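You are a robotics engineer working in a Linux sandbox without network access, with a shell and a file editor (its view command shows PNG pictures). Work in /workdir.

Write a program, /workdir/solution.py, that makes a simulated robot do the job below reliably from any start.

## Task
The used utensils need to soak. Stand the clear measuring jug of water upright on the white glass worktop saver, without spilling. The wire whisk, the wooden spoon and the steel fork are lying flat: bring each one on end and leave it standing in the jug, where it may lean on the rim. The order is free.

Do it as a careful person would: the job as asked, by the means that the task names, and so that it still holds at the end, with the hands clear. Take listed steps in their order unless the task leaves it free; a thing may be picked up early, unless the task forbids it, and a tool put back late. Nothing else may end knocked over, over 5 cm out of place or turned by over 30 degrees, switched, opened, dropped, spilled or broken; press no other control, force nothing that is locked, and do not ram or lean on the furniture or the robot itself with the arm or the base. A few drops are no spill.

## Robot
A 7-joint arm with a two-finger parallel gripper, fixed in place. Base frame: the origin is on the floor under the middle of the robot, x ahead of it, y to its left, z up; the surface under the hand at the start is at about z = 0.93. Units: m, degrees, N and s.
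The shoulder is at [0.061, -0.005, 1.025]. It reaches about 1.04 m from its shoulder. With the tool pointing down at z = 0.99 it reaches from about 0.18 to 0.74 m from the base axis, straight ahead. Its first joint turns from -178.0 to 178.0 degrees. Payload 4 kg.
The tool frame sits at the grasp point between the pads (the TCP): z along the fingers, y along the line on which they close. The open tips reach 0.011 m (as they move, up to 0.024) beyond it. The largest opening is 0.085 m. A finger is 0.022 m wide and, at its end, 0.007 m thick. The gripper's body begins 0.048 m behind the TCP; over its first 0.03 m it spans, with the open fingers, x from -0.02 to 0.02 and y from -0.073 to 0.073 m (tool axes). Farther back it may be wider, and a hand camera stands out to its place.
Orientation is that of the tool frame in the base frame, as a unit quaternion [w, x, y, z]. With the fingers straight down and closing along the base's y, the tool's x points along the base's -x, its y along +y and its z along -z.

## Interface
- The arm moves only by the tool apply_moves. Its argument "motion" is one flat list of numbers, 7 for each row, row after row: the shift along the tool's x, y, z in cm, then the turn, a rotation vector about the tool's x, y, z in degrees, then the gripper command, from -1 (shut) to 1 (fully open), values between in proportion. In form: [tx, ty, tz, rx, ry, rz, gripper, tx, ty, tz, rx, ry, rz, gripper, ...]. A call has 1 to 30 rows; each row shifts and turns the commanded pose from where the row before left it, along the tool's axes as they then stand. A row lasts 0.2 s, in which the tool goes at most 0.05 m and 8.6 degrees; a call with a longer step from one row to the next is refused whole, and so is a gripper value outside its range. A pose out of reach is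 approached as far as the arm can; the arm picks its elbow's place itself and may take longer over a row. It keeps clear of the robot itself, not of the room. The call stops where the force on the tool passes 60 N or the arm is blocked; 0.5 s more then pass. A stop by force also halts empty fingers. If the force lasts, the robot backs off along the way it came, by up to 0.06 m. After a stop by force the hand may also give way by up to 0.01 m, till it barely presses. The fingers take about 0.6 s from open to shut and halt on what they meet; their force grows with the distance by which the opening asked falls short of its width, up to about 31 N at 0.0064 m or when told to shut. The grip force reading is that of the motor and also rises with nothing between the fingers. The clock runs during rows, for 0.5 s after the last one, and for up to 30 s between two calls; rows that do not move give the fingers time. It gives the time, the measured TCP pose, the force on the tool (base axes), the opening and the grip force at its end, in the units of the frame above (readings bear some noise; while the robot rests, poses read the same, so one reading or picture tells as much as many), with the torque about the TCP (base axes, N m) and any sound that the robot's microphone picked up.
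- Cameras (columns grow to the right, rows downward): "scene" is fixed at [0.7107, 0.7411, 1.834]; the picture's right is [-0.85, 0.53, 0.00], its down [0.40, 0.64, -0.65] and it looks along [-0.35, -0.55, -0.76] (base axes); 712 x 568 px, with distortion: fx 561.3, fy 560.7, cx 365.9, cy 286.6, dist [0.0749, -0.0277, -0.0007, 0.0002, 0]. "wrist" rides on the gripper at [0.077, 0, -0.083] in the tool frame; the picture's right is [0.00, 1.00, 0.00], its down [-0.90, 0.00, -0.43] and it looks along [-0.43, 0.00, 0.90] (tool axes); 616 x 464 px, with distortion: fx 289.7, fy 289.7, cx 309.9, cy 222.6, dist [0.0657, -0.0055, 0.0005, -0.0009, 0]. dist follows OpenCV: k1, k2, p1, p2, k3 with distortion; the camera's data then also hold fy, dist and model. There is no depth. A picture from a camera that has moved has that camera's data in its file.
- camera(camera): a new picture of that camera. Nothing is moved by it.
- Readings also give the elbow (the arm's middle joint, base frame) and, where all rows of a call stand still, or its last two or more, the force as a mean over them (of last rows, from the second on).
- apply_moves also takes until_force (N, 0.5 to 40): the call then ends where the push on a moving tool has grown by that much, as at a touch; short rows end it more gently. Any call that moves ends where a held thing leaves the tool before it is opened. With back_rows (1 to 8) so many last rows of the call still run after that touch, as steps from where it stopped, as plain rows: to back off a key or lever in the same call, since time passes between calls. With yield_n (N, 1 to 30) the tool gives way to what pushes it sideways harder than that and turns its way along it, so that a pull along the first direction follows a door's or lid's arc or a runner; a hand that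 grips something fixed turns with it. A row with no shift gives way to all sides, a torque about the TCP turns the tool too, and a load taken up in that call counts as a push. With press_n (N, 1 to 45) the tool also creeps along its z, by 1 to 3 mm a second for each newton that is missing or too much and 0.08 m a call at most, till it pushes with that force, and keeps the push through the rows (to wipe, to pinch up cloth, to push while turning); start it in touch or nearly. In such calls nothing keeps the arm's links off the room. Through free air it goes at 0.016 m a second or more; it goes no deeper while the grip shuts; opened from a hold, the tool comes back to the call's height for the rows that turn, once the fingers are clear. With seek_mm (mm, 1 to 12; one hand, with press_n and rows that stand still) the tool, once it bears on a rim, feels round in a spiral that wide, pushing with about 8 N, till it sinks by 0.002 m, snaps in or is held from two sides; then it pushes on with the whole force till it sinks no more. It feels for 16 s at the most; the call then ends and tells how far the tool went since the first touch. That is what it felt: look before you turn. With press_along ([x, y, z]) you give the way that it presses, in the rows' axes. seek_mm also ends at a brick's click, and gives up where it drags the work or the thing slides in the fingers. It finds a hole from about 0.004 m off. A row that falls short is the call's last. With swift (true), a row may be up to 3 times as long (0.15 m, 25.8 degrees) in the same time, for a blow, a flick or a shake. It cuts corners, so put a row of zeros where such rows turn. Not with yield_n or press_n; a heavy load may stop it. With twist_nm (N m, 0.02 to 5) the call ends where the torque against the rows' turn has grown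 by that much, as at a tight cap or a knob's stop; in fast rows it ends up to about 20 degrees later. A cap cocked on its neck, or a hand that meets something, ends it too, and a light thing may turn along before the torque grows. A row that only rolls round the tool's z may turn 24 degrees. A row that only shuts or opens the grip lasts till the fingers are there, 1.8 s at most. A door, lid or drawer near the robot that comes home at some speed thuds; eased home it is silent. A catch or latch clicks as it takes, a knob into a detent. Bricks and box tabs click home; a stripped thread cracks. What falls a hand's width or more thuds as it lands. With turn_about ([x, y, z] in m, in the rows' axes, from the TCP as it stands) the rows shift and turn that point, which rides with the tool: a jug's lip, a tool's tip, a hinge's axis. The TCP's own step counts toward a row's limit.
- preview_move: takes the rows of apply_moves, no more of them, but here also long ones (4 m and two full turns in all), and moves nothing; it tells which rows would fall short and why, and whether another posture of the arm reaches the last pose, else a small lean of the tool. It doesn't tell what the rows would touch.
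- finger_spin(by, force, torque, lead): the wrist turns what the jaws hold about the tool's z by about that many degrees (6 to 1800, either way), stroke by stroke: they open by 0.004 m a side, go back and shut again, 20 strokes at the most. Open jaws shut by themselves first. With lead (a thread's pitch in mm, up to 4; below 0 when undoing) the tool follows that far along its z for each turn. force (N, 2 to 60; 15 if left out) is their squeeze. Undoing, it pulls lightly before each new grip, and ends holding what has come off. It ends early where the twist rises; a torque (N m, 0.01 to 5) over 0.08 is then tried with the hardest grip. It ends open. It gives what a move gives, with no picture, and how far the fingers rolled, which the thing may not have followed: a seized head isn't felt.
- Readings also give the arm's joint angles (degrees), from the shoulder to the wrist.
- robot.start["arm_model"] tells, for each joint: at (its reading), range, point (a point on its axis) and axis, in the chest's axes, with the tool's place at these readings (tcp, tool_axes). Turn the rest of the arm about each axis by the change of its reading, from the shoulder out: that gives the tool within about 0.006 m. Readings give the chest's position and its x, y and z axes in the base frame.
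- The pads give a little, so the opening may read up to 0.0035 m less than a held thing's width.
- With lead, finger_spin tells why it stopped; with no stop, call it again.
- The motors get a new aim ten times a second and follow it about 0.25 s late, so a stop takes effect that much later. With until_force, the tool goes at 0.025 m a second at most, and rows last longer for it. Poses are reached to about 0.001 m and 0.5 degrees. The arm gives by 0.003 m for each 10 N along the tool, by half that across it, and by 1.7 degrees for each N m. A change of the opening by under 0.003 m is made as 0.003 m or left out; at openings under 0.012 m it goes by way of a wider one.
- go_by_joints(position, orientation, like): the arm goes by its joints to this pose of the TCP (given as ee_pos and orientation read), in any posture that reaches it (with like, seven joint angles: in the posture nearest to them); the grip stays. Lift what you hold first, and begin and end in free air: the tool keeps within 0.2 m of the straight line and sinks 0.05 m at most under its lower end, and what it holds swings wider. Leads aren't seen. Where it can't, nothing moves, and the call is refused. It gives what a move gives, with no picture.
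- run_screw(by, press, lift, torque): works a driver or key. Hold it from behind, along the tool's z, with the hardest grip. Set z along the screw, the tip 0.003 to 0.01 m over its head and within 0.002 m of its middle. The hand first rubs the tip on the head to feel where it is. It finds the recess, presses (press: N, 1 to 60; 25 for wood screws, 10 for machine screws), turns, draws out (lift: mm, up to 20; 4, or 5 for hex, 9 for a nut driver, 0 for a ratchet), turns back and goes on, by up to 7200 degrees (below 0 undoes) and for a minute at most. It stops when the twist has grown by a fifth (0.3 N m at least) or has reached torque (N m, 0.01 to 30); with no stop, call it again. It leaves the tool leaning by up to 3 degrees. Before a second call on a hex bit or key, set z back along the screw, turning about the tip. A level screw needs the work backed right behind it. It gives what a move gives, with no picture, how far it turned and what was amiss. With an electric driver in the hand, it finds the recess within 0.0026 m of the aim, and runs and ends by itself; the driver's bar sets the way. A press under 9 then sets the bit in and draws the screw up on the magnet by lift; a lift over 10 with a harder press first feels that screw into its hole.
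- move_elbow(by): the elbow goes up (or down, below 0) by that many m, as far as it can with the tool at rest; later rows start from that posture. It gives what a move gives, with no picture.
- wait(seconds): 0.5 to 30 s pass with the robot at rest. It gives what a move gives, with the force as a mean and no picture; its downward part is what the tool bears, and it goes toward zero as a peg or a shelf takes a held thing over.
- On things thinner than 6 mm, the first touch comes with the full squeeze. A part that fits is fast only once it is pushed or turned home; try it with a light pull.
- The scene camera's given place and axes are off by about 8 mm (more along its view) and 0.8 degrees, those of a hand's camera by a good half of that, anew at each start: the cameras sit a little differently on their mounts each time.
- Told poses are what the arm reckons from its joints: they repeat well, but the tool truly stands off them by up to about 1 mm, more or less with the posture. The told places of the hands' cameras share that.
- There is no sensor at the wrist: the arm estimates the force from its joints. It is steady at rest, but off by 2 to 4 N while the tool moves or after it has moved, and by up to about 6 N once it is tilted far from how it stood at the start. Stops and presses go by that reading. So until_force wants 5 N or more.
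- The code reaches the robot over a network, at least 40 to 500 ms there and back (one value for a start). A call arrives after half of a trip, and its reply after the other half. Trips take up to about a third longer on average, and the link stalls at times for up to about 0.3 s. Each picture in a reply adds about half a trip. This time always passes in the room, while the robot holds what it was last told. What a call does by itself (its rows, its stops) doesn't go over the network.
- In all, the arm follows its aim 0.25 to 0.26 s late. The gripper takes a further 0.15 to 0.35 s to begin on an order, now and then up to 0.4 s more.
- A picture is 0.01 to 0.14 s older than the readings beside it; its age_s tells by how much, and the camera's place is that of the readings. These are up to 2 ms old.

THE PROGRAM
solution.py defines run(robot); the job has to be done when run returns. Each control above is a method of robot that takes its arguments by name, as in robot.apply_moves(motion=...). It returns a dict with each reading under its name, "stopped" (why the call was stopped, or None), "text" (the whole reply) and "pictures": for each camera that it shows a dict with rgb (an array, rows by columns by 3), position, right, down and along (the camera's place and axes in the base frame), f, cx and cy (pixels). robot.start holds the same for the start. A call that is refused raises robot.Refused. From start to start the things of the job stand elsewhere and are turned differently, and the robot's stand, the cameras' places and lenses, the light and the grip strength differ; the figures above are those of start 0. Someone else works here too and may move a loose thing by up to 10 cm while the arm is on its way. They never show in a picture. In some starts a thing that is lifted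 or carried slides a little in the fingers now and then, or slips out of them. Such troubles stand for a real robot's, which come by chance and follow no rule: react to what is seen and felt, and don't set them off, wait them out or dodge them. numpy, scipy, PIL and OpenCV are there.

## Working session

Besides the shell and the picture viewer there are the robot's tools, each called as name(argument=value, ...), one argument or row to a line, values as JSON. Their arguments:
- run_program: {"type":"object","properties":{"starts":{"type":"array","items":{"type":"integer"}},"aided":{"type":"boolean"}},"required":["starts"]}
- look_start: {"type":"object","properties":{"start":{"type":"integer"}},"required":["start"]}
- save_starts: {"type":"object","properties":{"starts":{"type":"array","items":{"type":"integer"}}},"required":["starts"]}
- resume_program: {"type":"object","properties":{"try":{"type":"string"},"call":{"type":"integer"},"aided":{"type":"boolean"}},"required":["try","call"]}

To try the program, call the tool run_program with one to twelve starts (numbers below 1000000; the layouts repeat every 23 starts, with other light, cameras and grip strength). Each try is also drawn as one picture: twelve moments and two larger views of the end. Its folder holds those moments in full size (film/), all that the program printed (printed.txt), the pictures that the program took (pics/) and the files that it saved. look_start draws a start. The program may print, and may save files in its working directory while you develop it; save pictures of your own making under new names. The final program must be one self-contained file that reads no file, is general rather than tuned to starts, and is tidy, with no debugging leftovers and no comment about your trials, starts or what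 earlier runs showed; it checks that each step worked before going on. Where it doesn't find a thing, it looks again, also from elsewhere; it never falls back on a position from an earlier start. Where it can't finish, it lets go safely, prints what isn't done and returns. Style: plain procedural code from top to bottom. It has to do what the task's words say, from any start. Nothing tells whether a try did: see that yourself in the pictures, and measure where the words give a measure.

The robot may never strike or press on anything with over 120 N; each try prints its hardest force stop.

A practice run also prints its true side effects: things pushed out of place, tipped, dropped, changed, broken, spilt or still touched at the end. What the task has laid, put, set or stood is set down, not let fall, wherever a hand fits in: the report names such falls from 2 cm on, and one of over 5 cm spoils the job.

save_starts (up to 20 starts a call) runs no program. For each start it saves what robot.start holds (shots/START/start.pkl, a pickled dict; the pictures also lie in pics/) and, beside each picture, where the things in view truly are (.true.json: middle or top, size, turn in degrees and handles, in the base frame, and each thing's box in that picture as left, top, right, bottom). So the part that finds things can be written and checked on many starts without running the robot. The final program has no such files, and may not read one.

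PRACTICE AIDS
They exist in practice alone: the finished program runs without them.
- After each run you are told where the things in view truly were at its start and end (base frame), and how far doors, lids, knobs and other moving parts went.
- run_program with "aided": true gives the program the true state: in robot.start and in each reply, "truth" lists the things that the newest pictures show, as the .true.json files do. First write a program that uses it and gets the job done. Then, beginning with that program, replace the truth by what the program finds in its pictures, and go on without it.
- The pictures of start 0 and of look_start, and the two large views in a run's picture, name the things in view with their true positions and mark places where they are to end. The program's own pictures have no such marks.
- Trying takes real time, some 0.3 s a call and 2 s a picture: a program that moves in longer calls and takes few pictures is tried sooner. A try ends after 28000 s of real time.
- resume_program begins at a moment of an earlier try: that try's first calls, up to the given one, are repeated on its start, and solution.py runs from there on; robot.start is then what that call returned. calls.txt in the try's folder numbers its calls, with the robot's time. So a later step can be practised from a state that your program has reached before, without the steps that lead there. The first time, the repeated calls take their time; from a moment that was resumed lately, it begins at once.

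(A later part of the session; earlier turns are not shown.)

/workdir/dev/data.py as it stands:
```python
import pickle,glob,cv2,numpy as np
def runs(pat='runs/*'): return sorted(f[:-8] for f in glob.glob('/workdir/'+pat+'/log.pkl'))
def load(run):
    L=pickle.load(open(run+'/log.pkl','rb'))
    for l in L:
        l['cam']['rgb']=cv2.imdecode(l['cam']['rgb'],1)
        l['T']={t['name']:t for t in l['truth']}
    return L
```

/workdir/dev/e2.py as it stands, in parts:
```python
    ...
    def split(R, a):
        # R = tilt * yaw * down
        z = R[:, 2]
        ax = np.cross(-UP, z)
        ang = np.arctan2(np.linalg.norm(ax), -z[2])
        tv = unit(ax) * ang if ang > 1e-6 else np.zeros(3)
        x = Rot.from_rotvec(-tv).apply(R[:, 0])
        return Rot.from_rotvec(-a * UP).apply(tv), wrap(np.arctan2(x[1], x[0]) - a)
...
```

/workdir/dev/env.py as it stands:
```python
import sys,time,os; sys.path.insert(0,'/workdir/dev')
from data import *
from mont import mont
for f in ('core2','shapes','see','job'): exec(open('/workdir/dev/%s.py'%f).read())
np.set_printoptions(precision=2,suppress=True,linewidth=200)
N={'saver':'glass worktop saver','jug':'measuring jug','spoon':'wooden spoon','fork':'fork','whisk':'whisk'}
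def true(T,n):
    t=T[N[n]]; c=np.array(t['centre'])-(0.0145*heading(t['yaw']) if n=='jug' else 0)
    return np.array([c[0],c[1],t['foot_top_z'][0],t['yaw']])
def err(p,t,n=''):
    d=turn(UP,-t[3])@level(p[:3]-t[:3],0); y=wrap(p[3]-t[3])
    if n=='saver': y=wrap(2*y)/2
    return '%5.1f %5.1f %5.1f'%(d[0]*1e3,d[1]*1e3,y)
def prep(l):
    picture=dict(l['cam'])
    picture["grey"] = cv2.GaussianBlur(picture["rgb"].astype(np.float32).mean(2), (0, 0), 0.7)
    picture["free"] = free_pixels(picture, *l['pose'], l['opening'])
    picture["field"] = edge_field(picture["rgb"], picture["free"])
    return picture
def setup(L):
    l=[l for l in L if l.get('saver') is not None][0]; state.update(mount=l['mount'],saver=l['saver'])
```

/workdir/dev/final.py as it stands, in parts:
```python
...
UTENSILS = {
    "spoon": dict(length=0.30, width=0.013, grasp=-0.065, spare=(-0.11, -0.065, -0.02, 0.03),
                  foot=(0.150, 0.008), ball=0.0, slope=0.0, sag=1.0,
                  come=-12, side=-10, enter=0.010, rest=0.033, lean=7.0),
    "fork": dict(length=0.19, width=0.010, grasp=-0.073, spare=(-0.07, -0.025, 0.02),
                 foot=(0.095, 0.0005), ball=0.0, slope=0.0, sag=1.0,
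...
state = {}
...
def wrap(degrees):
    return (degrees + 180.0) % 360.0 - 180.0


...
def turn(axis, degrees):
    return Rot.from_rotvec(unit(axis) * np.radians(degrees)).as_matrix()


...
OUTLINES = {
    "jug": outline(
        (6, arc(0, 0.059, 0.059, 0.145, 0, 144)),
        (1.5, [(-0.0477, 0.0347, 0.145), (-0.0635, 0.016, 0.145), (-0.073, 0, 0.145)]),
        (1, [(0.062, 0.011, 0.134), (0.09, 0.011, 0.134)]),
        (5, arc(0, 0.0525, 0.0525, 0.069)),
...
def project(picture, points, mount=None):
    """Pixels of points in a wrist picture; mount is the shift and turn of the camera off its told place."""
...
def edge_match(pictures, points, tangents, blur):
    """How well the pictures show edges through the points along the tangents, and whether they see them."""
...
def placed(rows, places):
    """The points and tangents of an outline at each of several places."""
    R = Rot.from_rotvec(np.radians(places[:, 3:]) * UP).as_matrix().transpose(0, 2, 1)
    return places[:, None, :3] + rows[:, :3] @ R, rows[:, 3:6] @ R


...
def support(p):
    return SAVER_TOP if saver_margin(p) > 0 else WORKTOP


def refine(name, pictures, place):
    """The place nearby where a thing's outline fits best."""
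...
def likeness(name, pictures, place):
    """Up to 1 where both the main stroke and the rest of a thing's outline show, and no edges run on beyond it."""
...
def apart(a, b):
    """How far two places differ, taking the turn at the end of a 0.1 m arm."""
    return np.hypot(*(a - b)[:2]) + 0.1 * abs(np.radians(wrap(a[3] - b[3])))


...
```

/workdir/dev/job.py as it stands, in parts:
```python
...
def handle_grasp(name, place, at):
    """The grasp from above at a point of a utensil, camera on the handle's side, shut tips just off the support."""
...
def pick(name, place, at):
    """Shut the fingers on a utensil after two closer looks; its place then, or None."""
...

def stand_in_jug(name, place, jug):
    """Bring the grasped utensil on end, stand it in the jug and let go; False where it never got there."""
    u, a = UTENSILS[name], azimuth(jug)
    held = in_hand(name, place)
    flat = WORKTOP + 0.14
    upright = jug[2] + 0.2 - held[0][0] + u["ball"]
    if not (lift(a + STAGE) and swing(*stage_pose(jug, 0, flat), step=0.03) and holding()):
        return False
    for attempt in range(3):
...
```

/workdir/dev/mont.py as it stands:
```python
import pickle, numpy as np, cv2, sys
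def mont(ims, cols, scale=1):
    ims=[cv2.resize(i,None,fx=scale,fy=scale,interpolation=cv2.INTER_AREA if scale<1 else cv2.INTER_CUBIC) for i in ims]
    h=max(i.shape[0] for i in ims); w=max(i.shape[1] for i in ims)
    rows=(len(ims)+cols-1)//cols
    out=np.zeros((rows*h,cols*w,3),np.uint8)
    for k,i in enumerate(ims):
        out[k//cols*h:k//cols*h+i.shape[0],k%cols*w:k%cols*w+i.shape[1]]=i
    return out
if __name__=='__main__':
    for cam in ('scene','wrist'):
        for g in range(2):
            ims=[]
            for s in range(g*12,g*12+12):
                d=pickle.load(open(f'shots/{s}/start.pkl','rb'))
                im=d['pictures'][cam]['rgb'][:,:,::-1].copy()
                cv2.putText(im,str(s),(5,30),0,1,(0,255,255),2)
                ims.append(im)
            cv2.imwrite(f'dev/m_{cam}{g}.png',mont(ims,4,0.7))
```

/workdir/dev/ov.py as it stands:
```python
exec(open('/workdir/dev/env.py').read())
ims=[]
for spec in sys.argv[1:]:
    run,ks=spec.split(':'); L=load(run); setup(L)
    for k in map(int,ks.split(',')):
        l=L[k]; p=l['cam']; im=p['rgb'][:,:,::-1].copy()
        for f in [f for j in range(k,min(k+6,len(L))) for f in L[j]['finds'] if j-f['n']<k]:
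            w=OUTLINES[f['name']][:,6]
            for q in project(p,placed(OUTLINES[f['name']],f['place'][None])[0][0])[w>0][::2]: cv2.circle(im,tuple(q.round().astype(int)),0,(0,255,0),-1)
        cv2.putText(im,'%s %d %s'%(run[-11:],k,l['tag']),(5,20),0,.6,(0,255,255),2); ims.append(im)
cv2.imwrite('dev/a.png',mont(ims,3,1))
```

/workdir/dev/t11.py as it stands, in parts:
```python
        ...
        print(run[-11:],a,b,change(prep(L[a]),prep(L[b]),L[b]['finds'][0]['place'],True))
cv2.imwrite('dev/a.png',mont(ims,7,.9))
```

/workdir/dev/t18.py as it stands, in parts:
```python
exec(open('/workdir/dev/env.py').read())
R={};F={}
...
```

View /workdir/runs/039_start114/film.png

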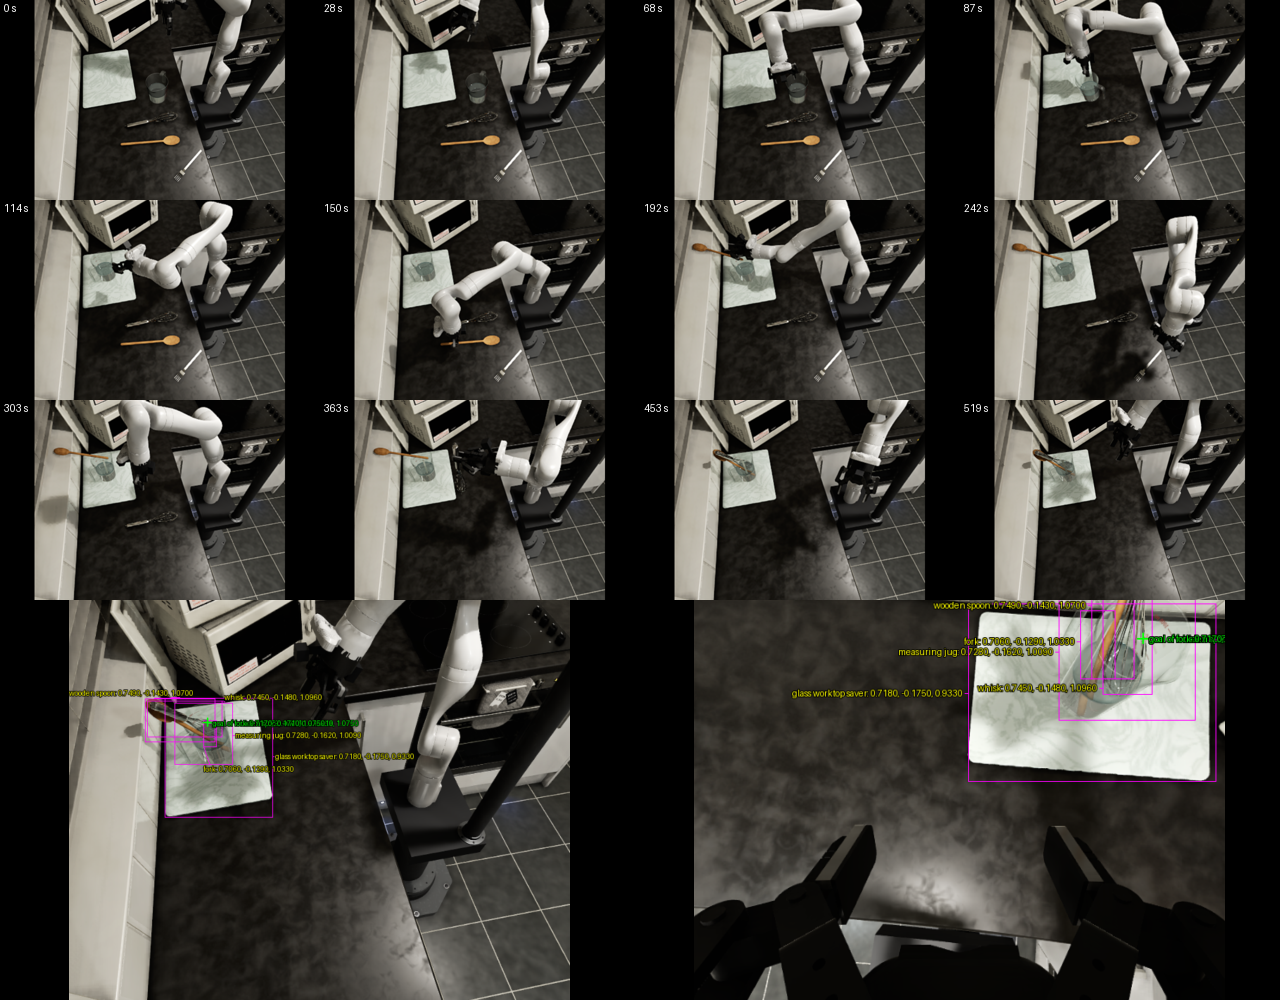

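```bash
cd /workdir && cat > dev/t19.py <<'E'
exec(open('/workdir/dev/env.py').read())
ims=[]
for run,ks in (('039_start114',None),('039_start112',None),('039_start116',None)):
    L=load('/workdir/runs/'+run)
    ks=[k for k,l in enumerate(L) if l['tag']=='stand_in_jug'][:3]
    for k in ks:
        im=L[k]['cam']['rgb'][:,:,::-1].copy(); cv2.putText(im,'%s %d'%(run[-3:],k),(5,20),0,.6,(0,255,255),2); ims.append(im)
cv2.imwrite('dev/a.png',mont(ims,3,0.85))
E
python3 dev/t19.py; cat runs/03[3489]*/trace.txt | grep "in hand" | sed 's/.*in hand //; s/call.*//' | tr -d '[]' | awk '{if ($2*$2+$3*$3+$4*$4>25) print; else n[$1]++} END{for(k in n) print k,"small:",n[k]}' | sort
```

```text
fork -0.4  0.1  8.9 
fork -0.9  0.1  7.5 
fork -3.8 -0.4  3.5 
fork small: 26
spoon  2.4 -0.4  4.5 
spoon -7.  -1.3  1.6 
spoon 27.2  0.  81.9 
spoon 7.9 0.6 6.4 
spoon small: 25
whisk -0.9  0.2  7.7 
whisk -1.  -1.6 35.9 
whisk -1.1 -1.3  6.8 
whisk -10.4  -1.4  23.9 
whisk -25.2  -1.4  13.7 
whisk -3.1 -0.9  4.3 
whisk -6.5 -0.5  6.3 
whisk -6.6 -1.   0.9 
whisk small: 24
```

View /workdir/dev/a.png

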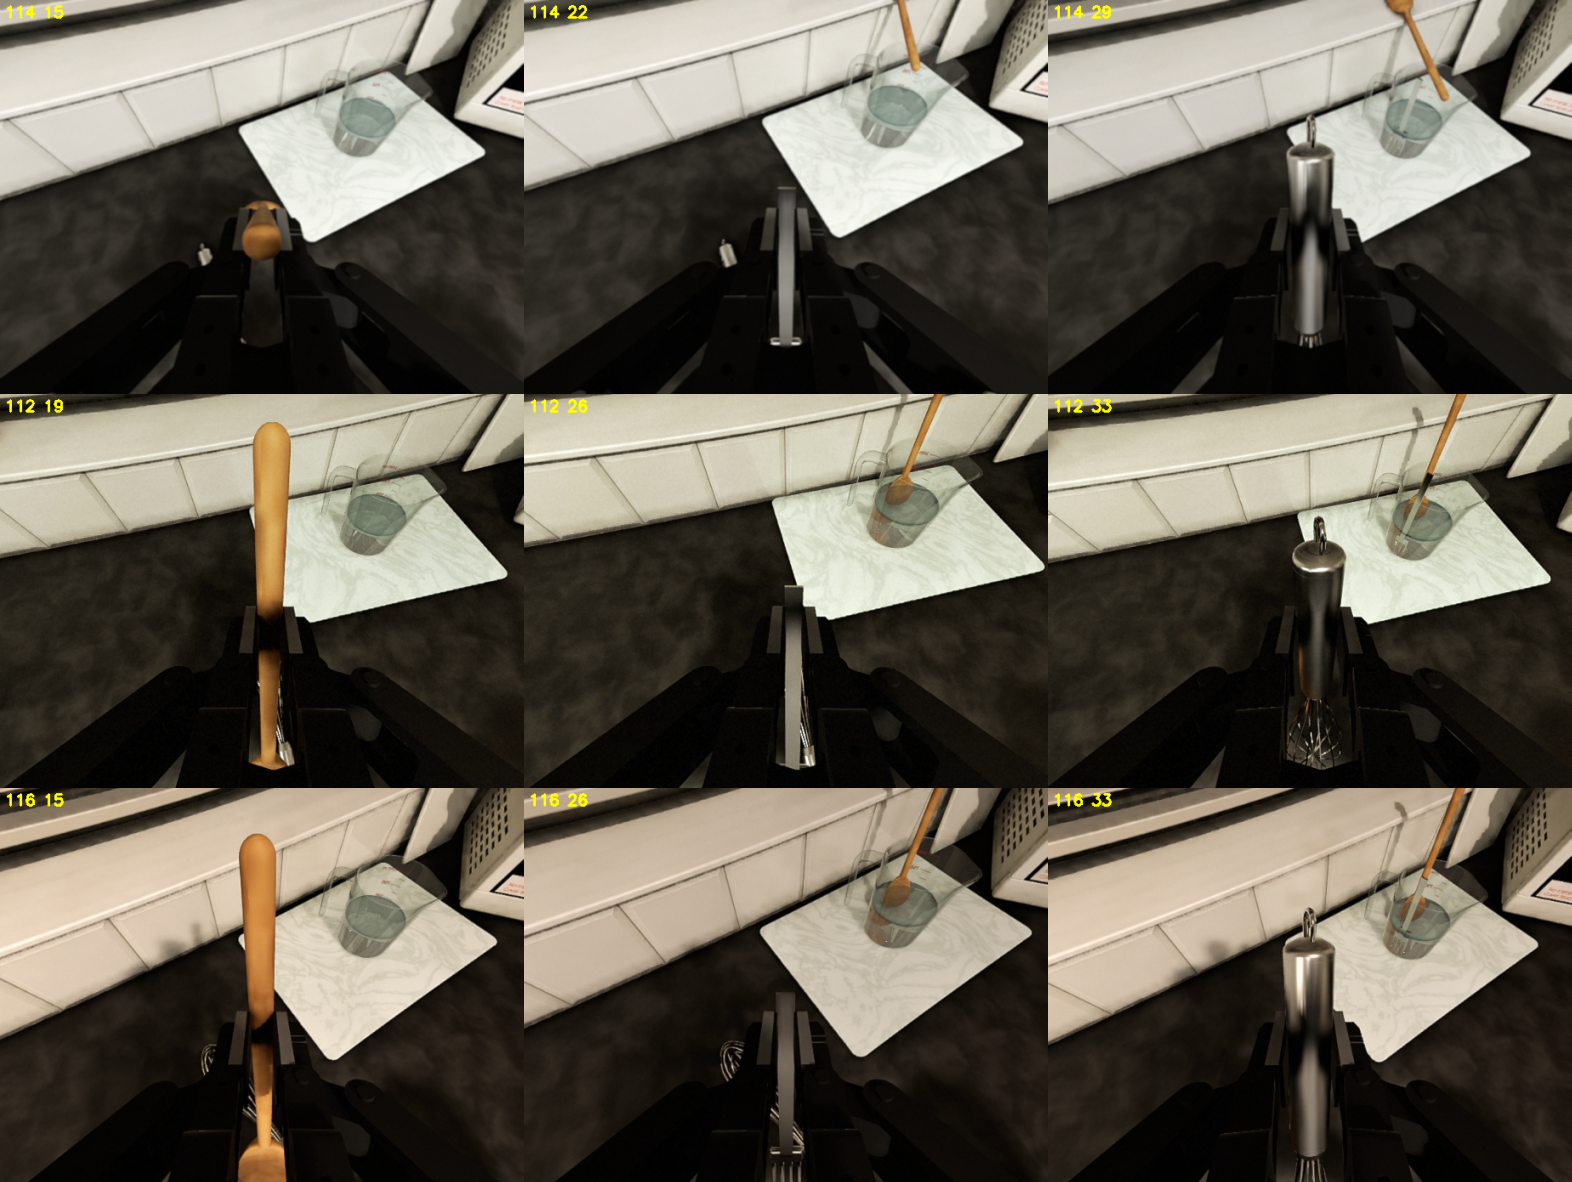

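```bash
cd /workdir
cat > dev/hand_data.py <<'E'
exec(open('/workdir/dev/env.py').read())
import pickle
D=[]
for run in runs('runs/0[1-9]*'):
    if run.split('/')[-1]<'033': continue
    L=load(run)
    if not any(l.get('saver') is not None for l in L): continue
    setup(L)
    for k,l in enumerate(L):
        if l['tag']=='pick' and l['finds']: last=l
        if l['tag'] in ('stand_in_jug','sit_in_hand'):
            n=last['finds'][0]['name']
            if N[n] not in l['T'] or N[n] not in last['T']: continue
            place=true(last['T'],n); place[2]=support(place); p,R=handle_grasp(n,place,UTENSILS[n]['grasp'])
            def ax(T,p,R):
                t=T[N[n]]; c=R.T@(np.array(t['centre'])-p); h=R.T@(np.array(t['handles'][0])-p); return c,h
            c0,h0=ax(last['T'],p,R); c1,h1=ax(l['T'],*l['pose'])
            ang=lambda v: np.degrees(np.arctan2(v[2],-v[0]))
            D.append(dict(id=run.split('/')[-1][:3]+'_'+run.split('start')[-1]+'#%d'%k,name=n,l={x:l[x] for x in ('cam','pose','opening','tag')},mount=state['mount'],saver=state['saver'],place=place,grasp=(p,R),th=wrap(ang(c1-h1)-ang(c0-h0)),dc=c1-c0,dh=h1-h0,h0=h0,c0=c0))
pickle.dump(D,open('/workdir/dev/hand.pkl','wb')); print(len(D))
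for n in UTENSILS:
    d=[x for x in D if x['name']==n]; print(n,len(d),d[0]['c0']*1e3,d[0]['h0']*1e3,np.sort([round(x['th']) for x in d]))
E
python3 dev/hand_data.py
```

```text
Traceback (most recent call last):
  File "/workdir/dev/hand_data.py", line 17, in <module>
    c0,h0=ax(last['T'],p,R); c1,h1=ax(l['T'],*l['pose'])
          ~~^^^^^^^^^^^^^^^
  File "/workdir/dev/hand_data.py", line 16, in ax
    t=T[N[n]]; c=R.T@(np.array(t['centre'])-p); h=R.T@(np.array(t['handles'][0])-p); return c,h
                                                                ~^^^^^^^^^^^
KeyError: 'handles'
```

```bash
cd /workdir && sed -i "s/h=R.T@(np.array(t\['handles'\]\[0\])-p); return c,h/h=R.T@(np.array(t['handles'][0])-p) if t.get('handles') else np.array([0,0,.02]); return c,h/" dev/hand_data.py && python3 dev/hand_data.py
cat > dev/t20.py <<'E'
exec(open('/workdir/dev/env.py').read())
import pickle
D=pickle.load(open('dev/hand.pkl','rb'))
def fit(name,picture,p,R,pts,tan,w,pivot):
    best=[]
    sl=np.arange(-0.005,0.032,0.001); lat=np.arange(-0.002,0.0021,0.0005)
    sh=np.array([[-s,y,0] for s in sl for y in lat])
    for th in range(-6,80,2):
        Q=R@turn([0,1,0],th)
        P=p+R@pivot+(pts-pivot+sh[:,None])@Q.T
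        m,seen=edge_match([picture],P,tan@Q.T,0.0004)
        sc=np.tanh(1.2*m)@w; i=np.argmax(sc); best.append((sc[i],th,sh[i]))
    return best
ims=[]
for d in D:
    state.update(mount=d['mount'],saver=d['saver']); n=d['name']
    l=dict(d['l']); l['opening']+=0.010; picture=prep(l)
    rows=OUTLINES[n]; rows=rows[rows[:,6]>0]; p0,R0=d['grasp']
    (pts,),(tan,)=placed(rows,d['place'][None]); pts=(pts-p0)@R0; tan=tan@R0
    pivot=np.array([0,0,0.018])
    B=fit(n,picture,*l['pose'],pts,tan,rows[:,6],pivot); b=max(B,key=lambda x:x[0])
    alt=max(x[0] for x in B if abs(x[1]-b[1])>10)
    d['res']=(n,d['id'],'true %.0f est %d slide %.0f lat %.1f sc %.2f alt %.2f'%(d['th'],b[1],-b[2][0]*1e3,b[2][1]*1e3,b[0],alt),b[1]-d['th'],b[0])
    if abs(b[1]-d['th'])>5 or d['th']>9:
        print(*d['res'][:3]); im=picture['rgb'][:,:,::-1].copy(); p,R=l['pose']
        for q in project(picture,p+R@pivot+(pts-pivot+b[2])@(R@turn([0,1,0],b[1])).T): cv2.circle(im,tuple(q.round().astype(int)),1,(0,255,0),-1)
        im=im[:,210:410].copy(); cv2.putText(im,d['id'],(5,20),0,.6,(0,255,255),2); ims.append(im)
for n in UTENSILS: print(n,np.sort([round(d['res'][3]) for d in D if d['name']==n]),np.sort([d['res'][4] for d in D if d['name']==n])[[0,1,2,-1]])
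cv2.imwrite('dev/a.png',np.hstack(ims[:8]))
E
time python3 dev/t20.py | tail -40
```

```text
91
spoon 29 [-65.  -0.  16.] [-5.16  0.65 18.  ] [ 0  0  0  0  0  0  0  0  0  0  0  0  0  1  1  1  1  1  1  1  1  1  2  2  3  4  7 10 64]
fork 29 [-73.   0.  19.] [ 0.  0. 20.] [-1  0  0  0  0  0  0  0  0  0  0  0  0  0  0  0  0  0  0  0  0  0  1  1  2  2  3  7  8]
whisk 33 [-85.   0.  -3.] [-5.01 -1.69 10.  ] [-1  0  0  0  0  0  0  0  0  0  0  0  0  0  0  1  1  1  1  1  1  1  1  2  2  3  4  4  5  5 10 16 21]
fork 033_16#22 true -0 est 8 slide 18 lat 0.0 sc 0.38 alt 0.31
whisk 033_16#29 true 1 est 24 slide 31 lat 2.0 sc 0.32 alt 0.30
fork 033_17#26 true 2 est 8 slide 21 lat 0.5 sc 0.52 alt 0.31
fork 033_18#30 true -0 est 8 slide 28 lat 0.5 sc 0.58 alt 0.39
fork 033_7#22 true -0 est 66 slide 3 lat 1.0 sc 0.26 alt 0.25
whisk 033_7#29 true 2 est 26 slide 29 lat -2.0 sc 0.35 alt 0.30
fork 034_42#22 true 0 est 8 slide -1 lat 0.5 sc 0.45 alt 0.33
fork 034_43#26 true -0 est 36 slide 31 lat 1.5 sc 0.36 alt 0.33
whisk 034_43#33 true -0 est 20 slide 30 lat -2.0 sc 0.31 alt 0.30
fork 034_50#26 true -0 est 6 slide 21 lat 1.5 sc 0.45 alt 0.35
fork 034_55#30 true 1 est 56 slide 31 lat 2.0 sc 0.38 alt 0.36
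whisk 034_55#41 true 1 est 20 slide 31 lat 2.0 sc 0.35 alt 0.31
fork 034_58#22 true -0 est 6 slide 22 lat 0.0 sc 0.55 alt 0.36
fork 034_60#26 true 0 est 8 slide 25 lat 1.5 sc 0.51 alt 0.40
fork 034_67#22 true 0 est 6 slide 19 lat 1.0 sc 0.55 alt 0.37
fork 038_101#30 true 0 est 12 slide -4 lat 0.5 sc 0.39 alt 0.29
fork 038_109#22 true 0 est 10 slide -3 lat 1.0 sc 0.46 alt 0.42
whisk 038_109#29 true 0 est 28 slide 8 lat 2.0 sc 0.38 alt 0.35
fork 039_112#26 true -0 est 8 slide 27 lat 0.0 sc 0.44 alt 0.29
whisk 039_112#33 true 21 est 24 slide -4 lat -0.5 sc 0.39 alt 0.23
whisk 039_112#34 true 16 est 22 slide 20 lat -1.5 sc 0.43 alt 0.26
whisk 039_112#35 true 10 est 10 slide 20 lat -1.0 sc 0.35 alt 0.31
fork 039_113#22 true 1 est 8 slide 20 lat 0.5 sc 0.47 alt 0.32
spoon 039_114#15 true 64 est 58 slide 31 lat 0.5 sc 0.31 alt 0.11
whisk 039_114#29 true 5 est 26 slide 14 lat 1.0 sc 0.37 alt 0.34
fork 039_115#22 true -0 est 8 slide 27 lat 1.0 sc 0.47 alt 0.29
spoon 039_116#15 true 10 est 18 slide 22 lat 1.0 sc 0.42 alt 0.28
fork 039_116#26 true 7 est 12 slide 24 lat 0.0 sc 0.48 alt 0.29
fork 039_117#30 true 3 est 10 slide 28 lat 0.5 sc 0.44 alt 0.29
fork 039_118#26 true -1 est 8 slide 31 lat 0.5 sc 0.46 alt 0.29
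fork 039_119#30 true -0 est 6 slide 20 lat 0.5 sc 0.35 alt 0.30
fork 039_120#30 true 2 est 8 slide 22 lat 1.0 sc 0.50 alt 0.34
fork 039_121#26 true -0 est 6 slide 22 lat 0.5 sc 0.47 alt 0.37
fork 039_122#22 true -0 est 8 slide 27 lat 0.0 sc 0.36 alt 0.32
whisk 039_122#29 true 1 est 24 slide 31 lat 1.5 sc 0.32 alt 0.32
fork 039_124#30 true 0 est 8 slide 19 lat 0.5 sc 0.46 alt 0.31
whisk 039_124#37 true 0 est 20 slide 31 lat 2.0 sc 0.32 alt 0.30
spoon [-6 -5 -4 -2 -1 -1 -1 -1  0  0  0  0  1  1  1  1  2  2  2  2  2  2  2  2  3  3  4  4  8] [0.31 0.36 0.36 0.51]
fork [ 2  4  4  5  6  6  6  6  6  6  6  6  7  7  8  8  8  8  8  8  8  8  9 10 12 36 55 64 66] [0.26 0.3  0.35 0.58]
whisk [-2 -2 -2 -2 -1 -1 -1 -1  0  0  0  0  0  0  0  0  0  0  0  1  1  1  3  6 19 20 20 21 23 23 23 24 28] [0.31 0.31 0.31 0.43]
real	0m25.968s
user	0m26.049s
sys	0m0.088s
```

```bash
cd /workdir && cat > dev/t21.py <<'E'
exec(open('/workdir/dev/env.py').read())
import pickle
D=pickle.load(open('dev/hand.pkl','rb')); rowsim=[]
for n in ('fork','whisk'):
    d=sorted([x for x in D if x['name']==n],key=lambda x:-x['th']); d=d[:6]+d[6::3][:8]; ims=[]
    for x in d:
        im=(255*(x['l']['cam']['rgb'][100:,255:365,::-1]/255.)**0.6).astype(np.uint8).copy(); cv2.putText(im,'%.0f'%x['th'],(2,14),0,.5,(0,0,255),2); ims.append(im)
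    rowsim.append(np.hstack(ims))
cv2.imwrite('dev/a.png',np.vstack(rowsim))
E
python3 dev/t21.py
```

```text
(no output)
```

View /workdir/dev/a.png

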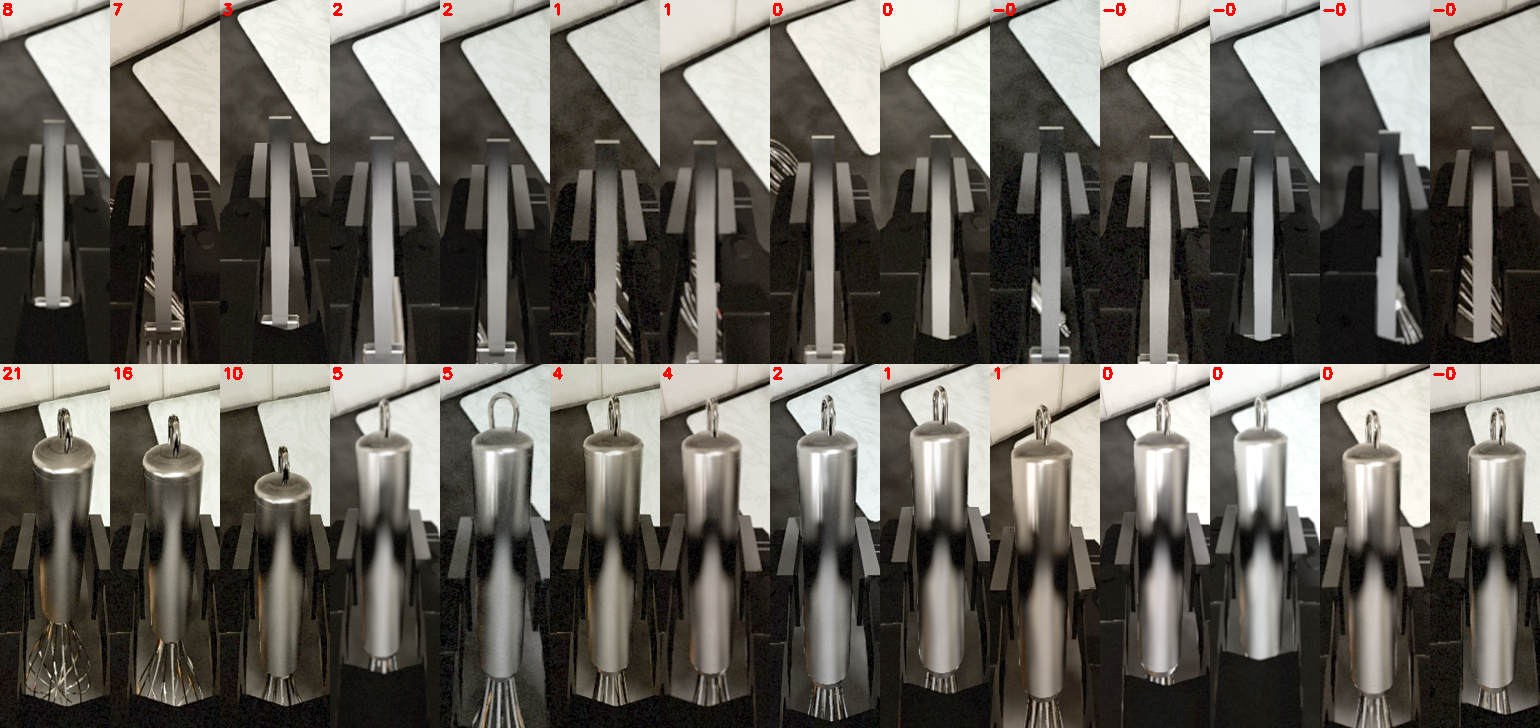

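```bash
cd /workdir
cat runs/03[3489]*/trace.txt | grep "lowered" | awk '{printf "%s %s\n",$3,$7}' | sort -k1,1 -k2,2n | awk '{if($1!=p)printf "\n%s:",$1; p=$1; printf " %.0f",$2}'; echo; python3 - <<'E'
exec(open('/workdir/dev/env.py').read())
for run in runs('runs/03[3489]*'):
    L=load(run); setup(L)
    for k,l in enumerate(L):
        for f in l['finds']:
            if f['reach']==.04 and f['name']!='jug':
                n=f['name']; seen=L[k-1]['finds'][0]['place']; P=[prep(l)]; loc=refine(n,P,seen); s=likeness(n,P,loc)
                moved=apart(seen,f['truth'])
                if s<0.42 or moved>0.008 or apart(f['place'],seen)>0.008: print(run[-12:],k,n,'moved %.3f local %.2f ap %.3f | best %.2f ap %.3f'%(moved,s,apart(loc,seen),f['score'],apart(f['place'],seen)))
E
python3 dev/ov.py runs/039_start118:31,32
```

```text
fork: 0 0 1 1 1 1 1 1 2 2 2 2 2 2 2 2 3 3 3 3 3 3 4 4 4 4 5 6 6
spoon: -10 -9 -7 -1 -1 -1 -1 -1 -1 -1 -1 -0 -0 -0 -0 -0 0 0 0 1 1 1 2 2 2 2 2 5 7
whisk: -1 -1 -1 -1 -0 0 0 0 0 1 1 1 1 1 1 1 2 2 2 2 2 2 2 2 3 4 6 7 8 209 210 211
/033_start17 32 whisk moved 0.110 local 0.03 ap 0.013 | best 0.11 ap 0.063
/033_start17 36 whisk moved 0.012 local 0.53 ap 0.001 | best 0.53 ap 0.001
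/033_start18 18 spoon moved 0.096 local 0.01 ap 0.009 | best 0.22 ap 0.078
/034_start43 21 fork moved 0.079 local -0.01 ap 0.012 | best 0.27 ap 0.088
038_start109 21 fork moved 0.001 local 0.37 ap 0.001 | best 0.37 ap 0.001
039_start117 14 spoon moved 0.084 local 0.00 ap 0.010 | best 0.25 ap 0.328
039_start118 32 whisk moved 0.002 local 0.50 ap 0.001 | best 0.37 ap 0.019
039_start118 36 whisk moved 0.003 local 0.49 ap 0.001 | best 0.38 ap 0.020
039_start118 40 whisk moved 0.003 local 0.50 ap 0.001 | best 0.38 ap 0.009
039_start119 21 fork moved 0.059 local -0.01 ap 0.014 | best 0.42 ap 0.053
039_start119 41 whisk moved 0.009 local 0.48 ap 0.002 | best 0.48 ap 0.003
039_start120 25 fork moved 0.078 local -0.02 ap 0.006 | best 0.12 ap 0.065
039_start124 14 spoon moved 0.093 local -0.00 ap 0.011 | best 0.12 ap 0.072
```

View /workdir/dev/a.png

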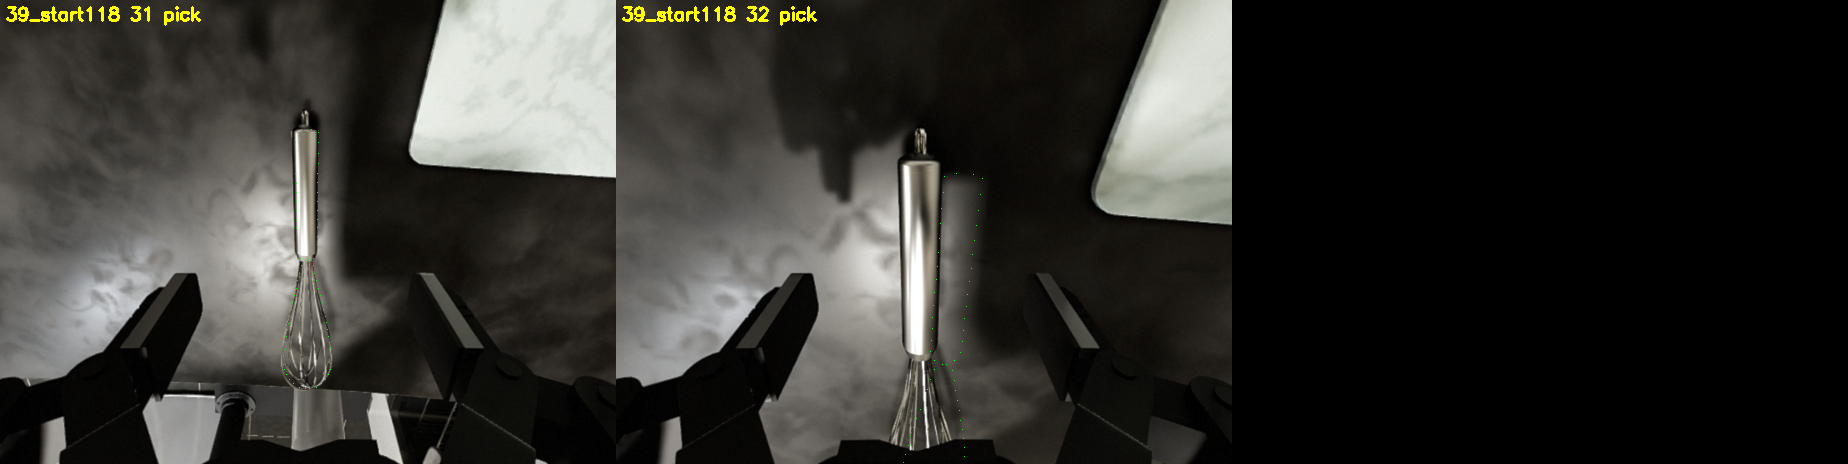

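```bash
cd /workdir && grep -B6 "lowered spoon True foot z -[6-9]" runs/03[3489]*/trace.txt | cut -c6-150
```

```text
033_start17/trace.txt-232.1 locate jug stand_in_jug #19 0.55 next 0.00 err 0.6 1.4 16.2 
033_start17/trace.txt-241.1 in hand spoon [ 2.4 -0.4  4.5] call 93
033_start17/trace.txt-241.1    apply_moves [2. 2. 1.]   | sp r16 a-10 z26..325 L1
033_start17/trace.txt-249.9    apply_moves [3. 3. 2.]   | sp r17 a-13 z4..303 L1
033_start17/trace.txt-255.0    apply_moves [ 1.  3. -0.]   | sp r17 a-11 z6..305 L1
033_start17/trace.txt-257.2    apply_moves [-2.  3.  0.]   | sp r53 a-9 z4..303 L6
033_start17/trace.txt:260.7 lowered spoon True foot z -8.8  | sp r53 a-9 z4..303 L6

039_start116/trace.txt-161.2 locate jug stand_in_jug #15 0.67 next 0.00 err -1.1 -0.1 0.4 
039_start116/trace.txt-169.5 in hand spoon [7.9 0.6 6.4] call 72
039_start116/trace.txt-169.5    apply_moves [-1. -4.  1.]   | sp r21 a-8 z24..323 L3
039_start116/trace.txt-178.1    apply_moves [-2. -3.  5.]   | sp r22 a-7 z4..303 L2
039_start116/trace.txt-182.2    apply_moves [ 0. -4.  3.]   | sp r21 a-8 z4..303 L3
039_start116/trace.txt-183.3    apply_moves [-3. -2.  0.]   | sp r56 a-11 z3..302 L8
039_start116/trace.txt:186.0 lowered spoon True foot z -7.0  | sp r56 a-11 z3..302 L8
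```

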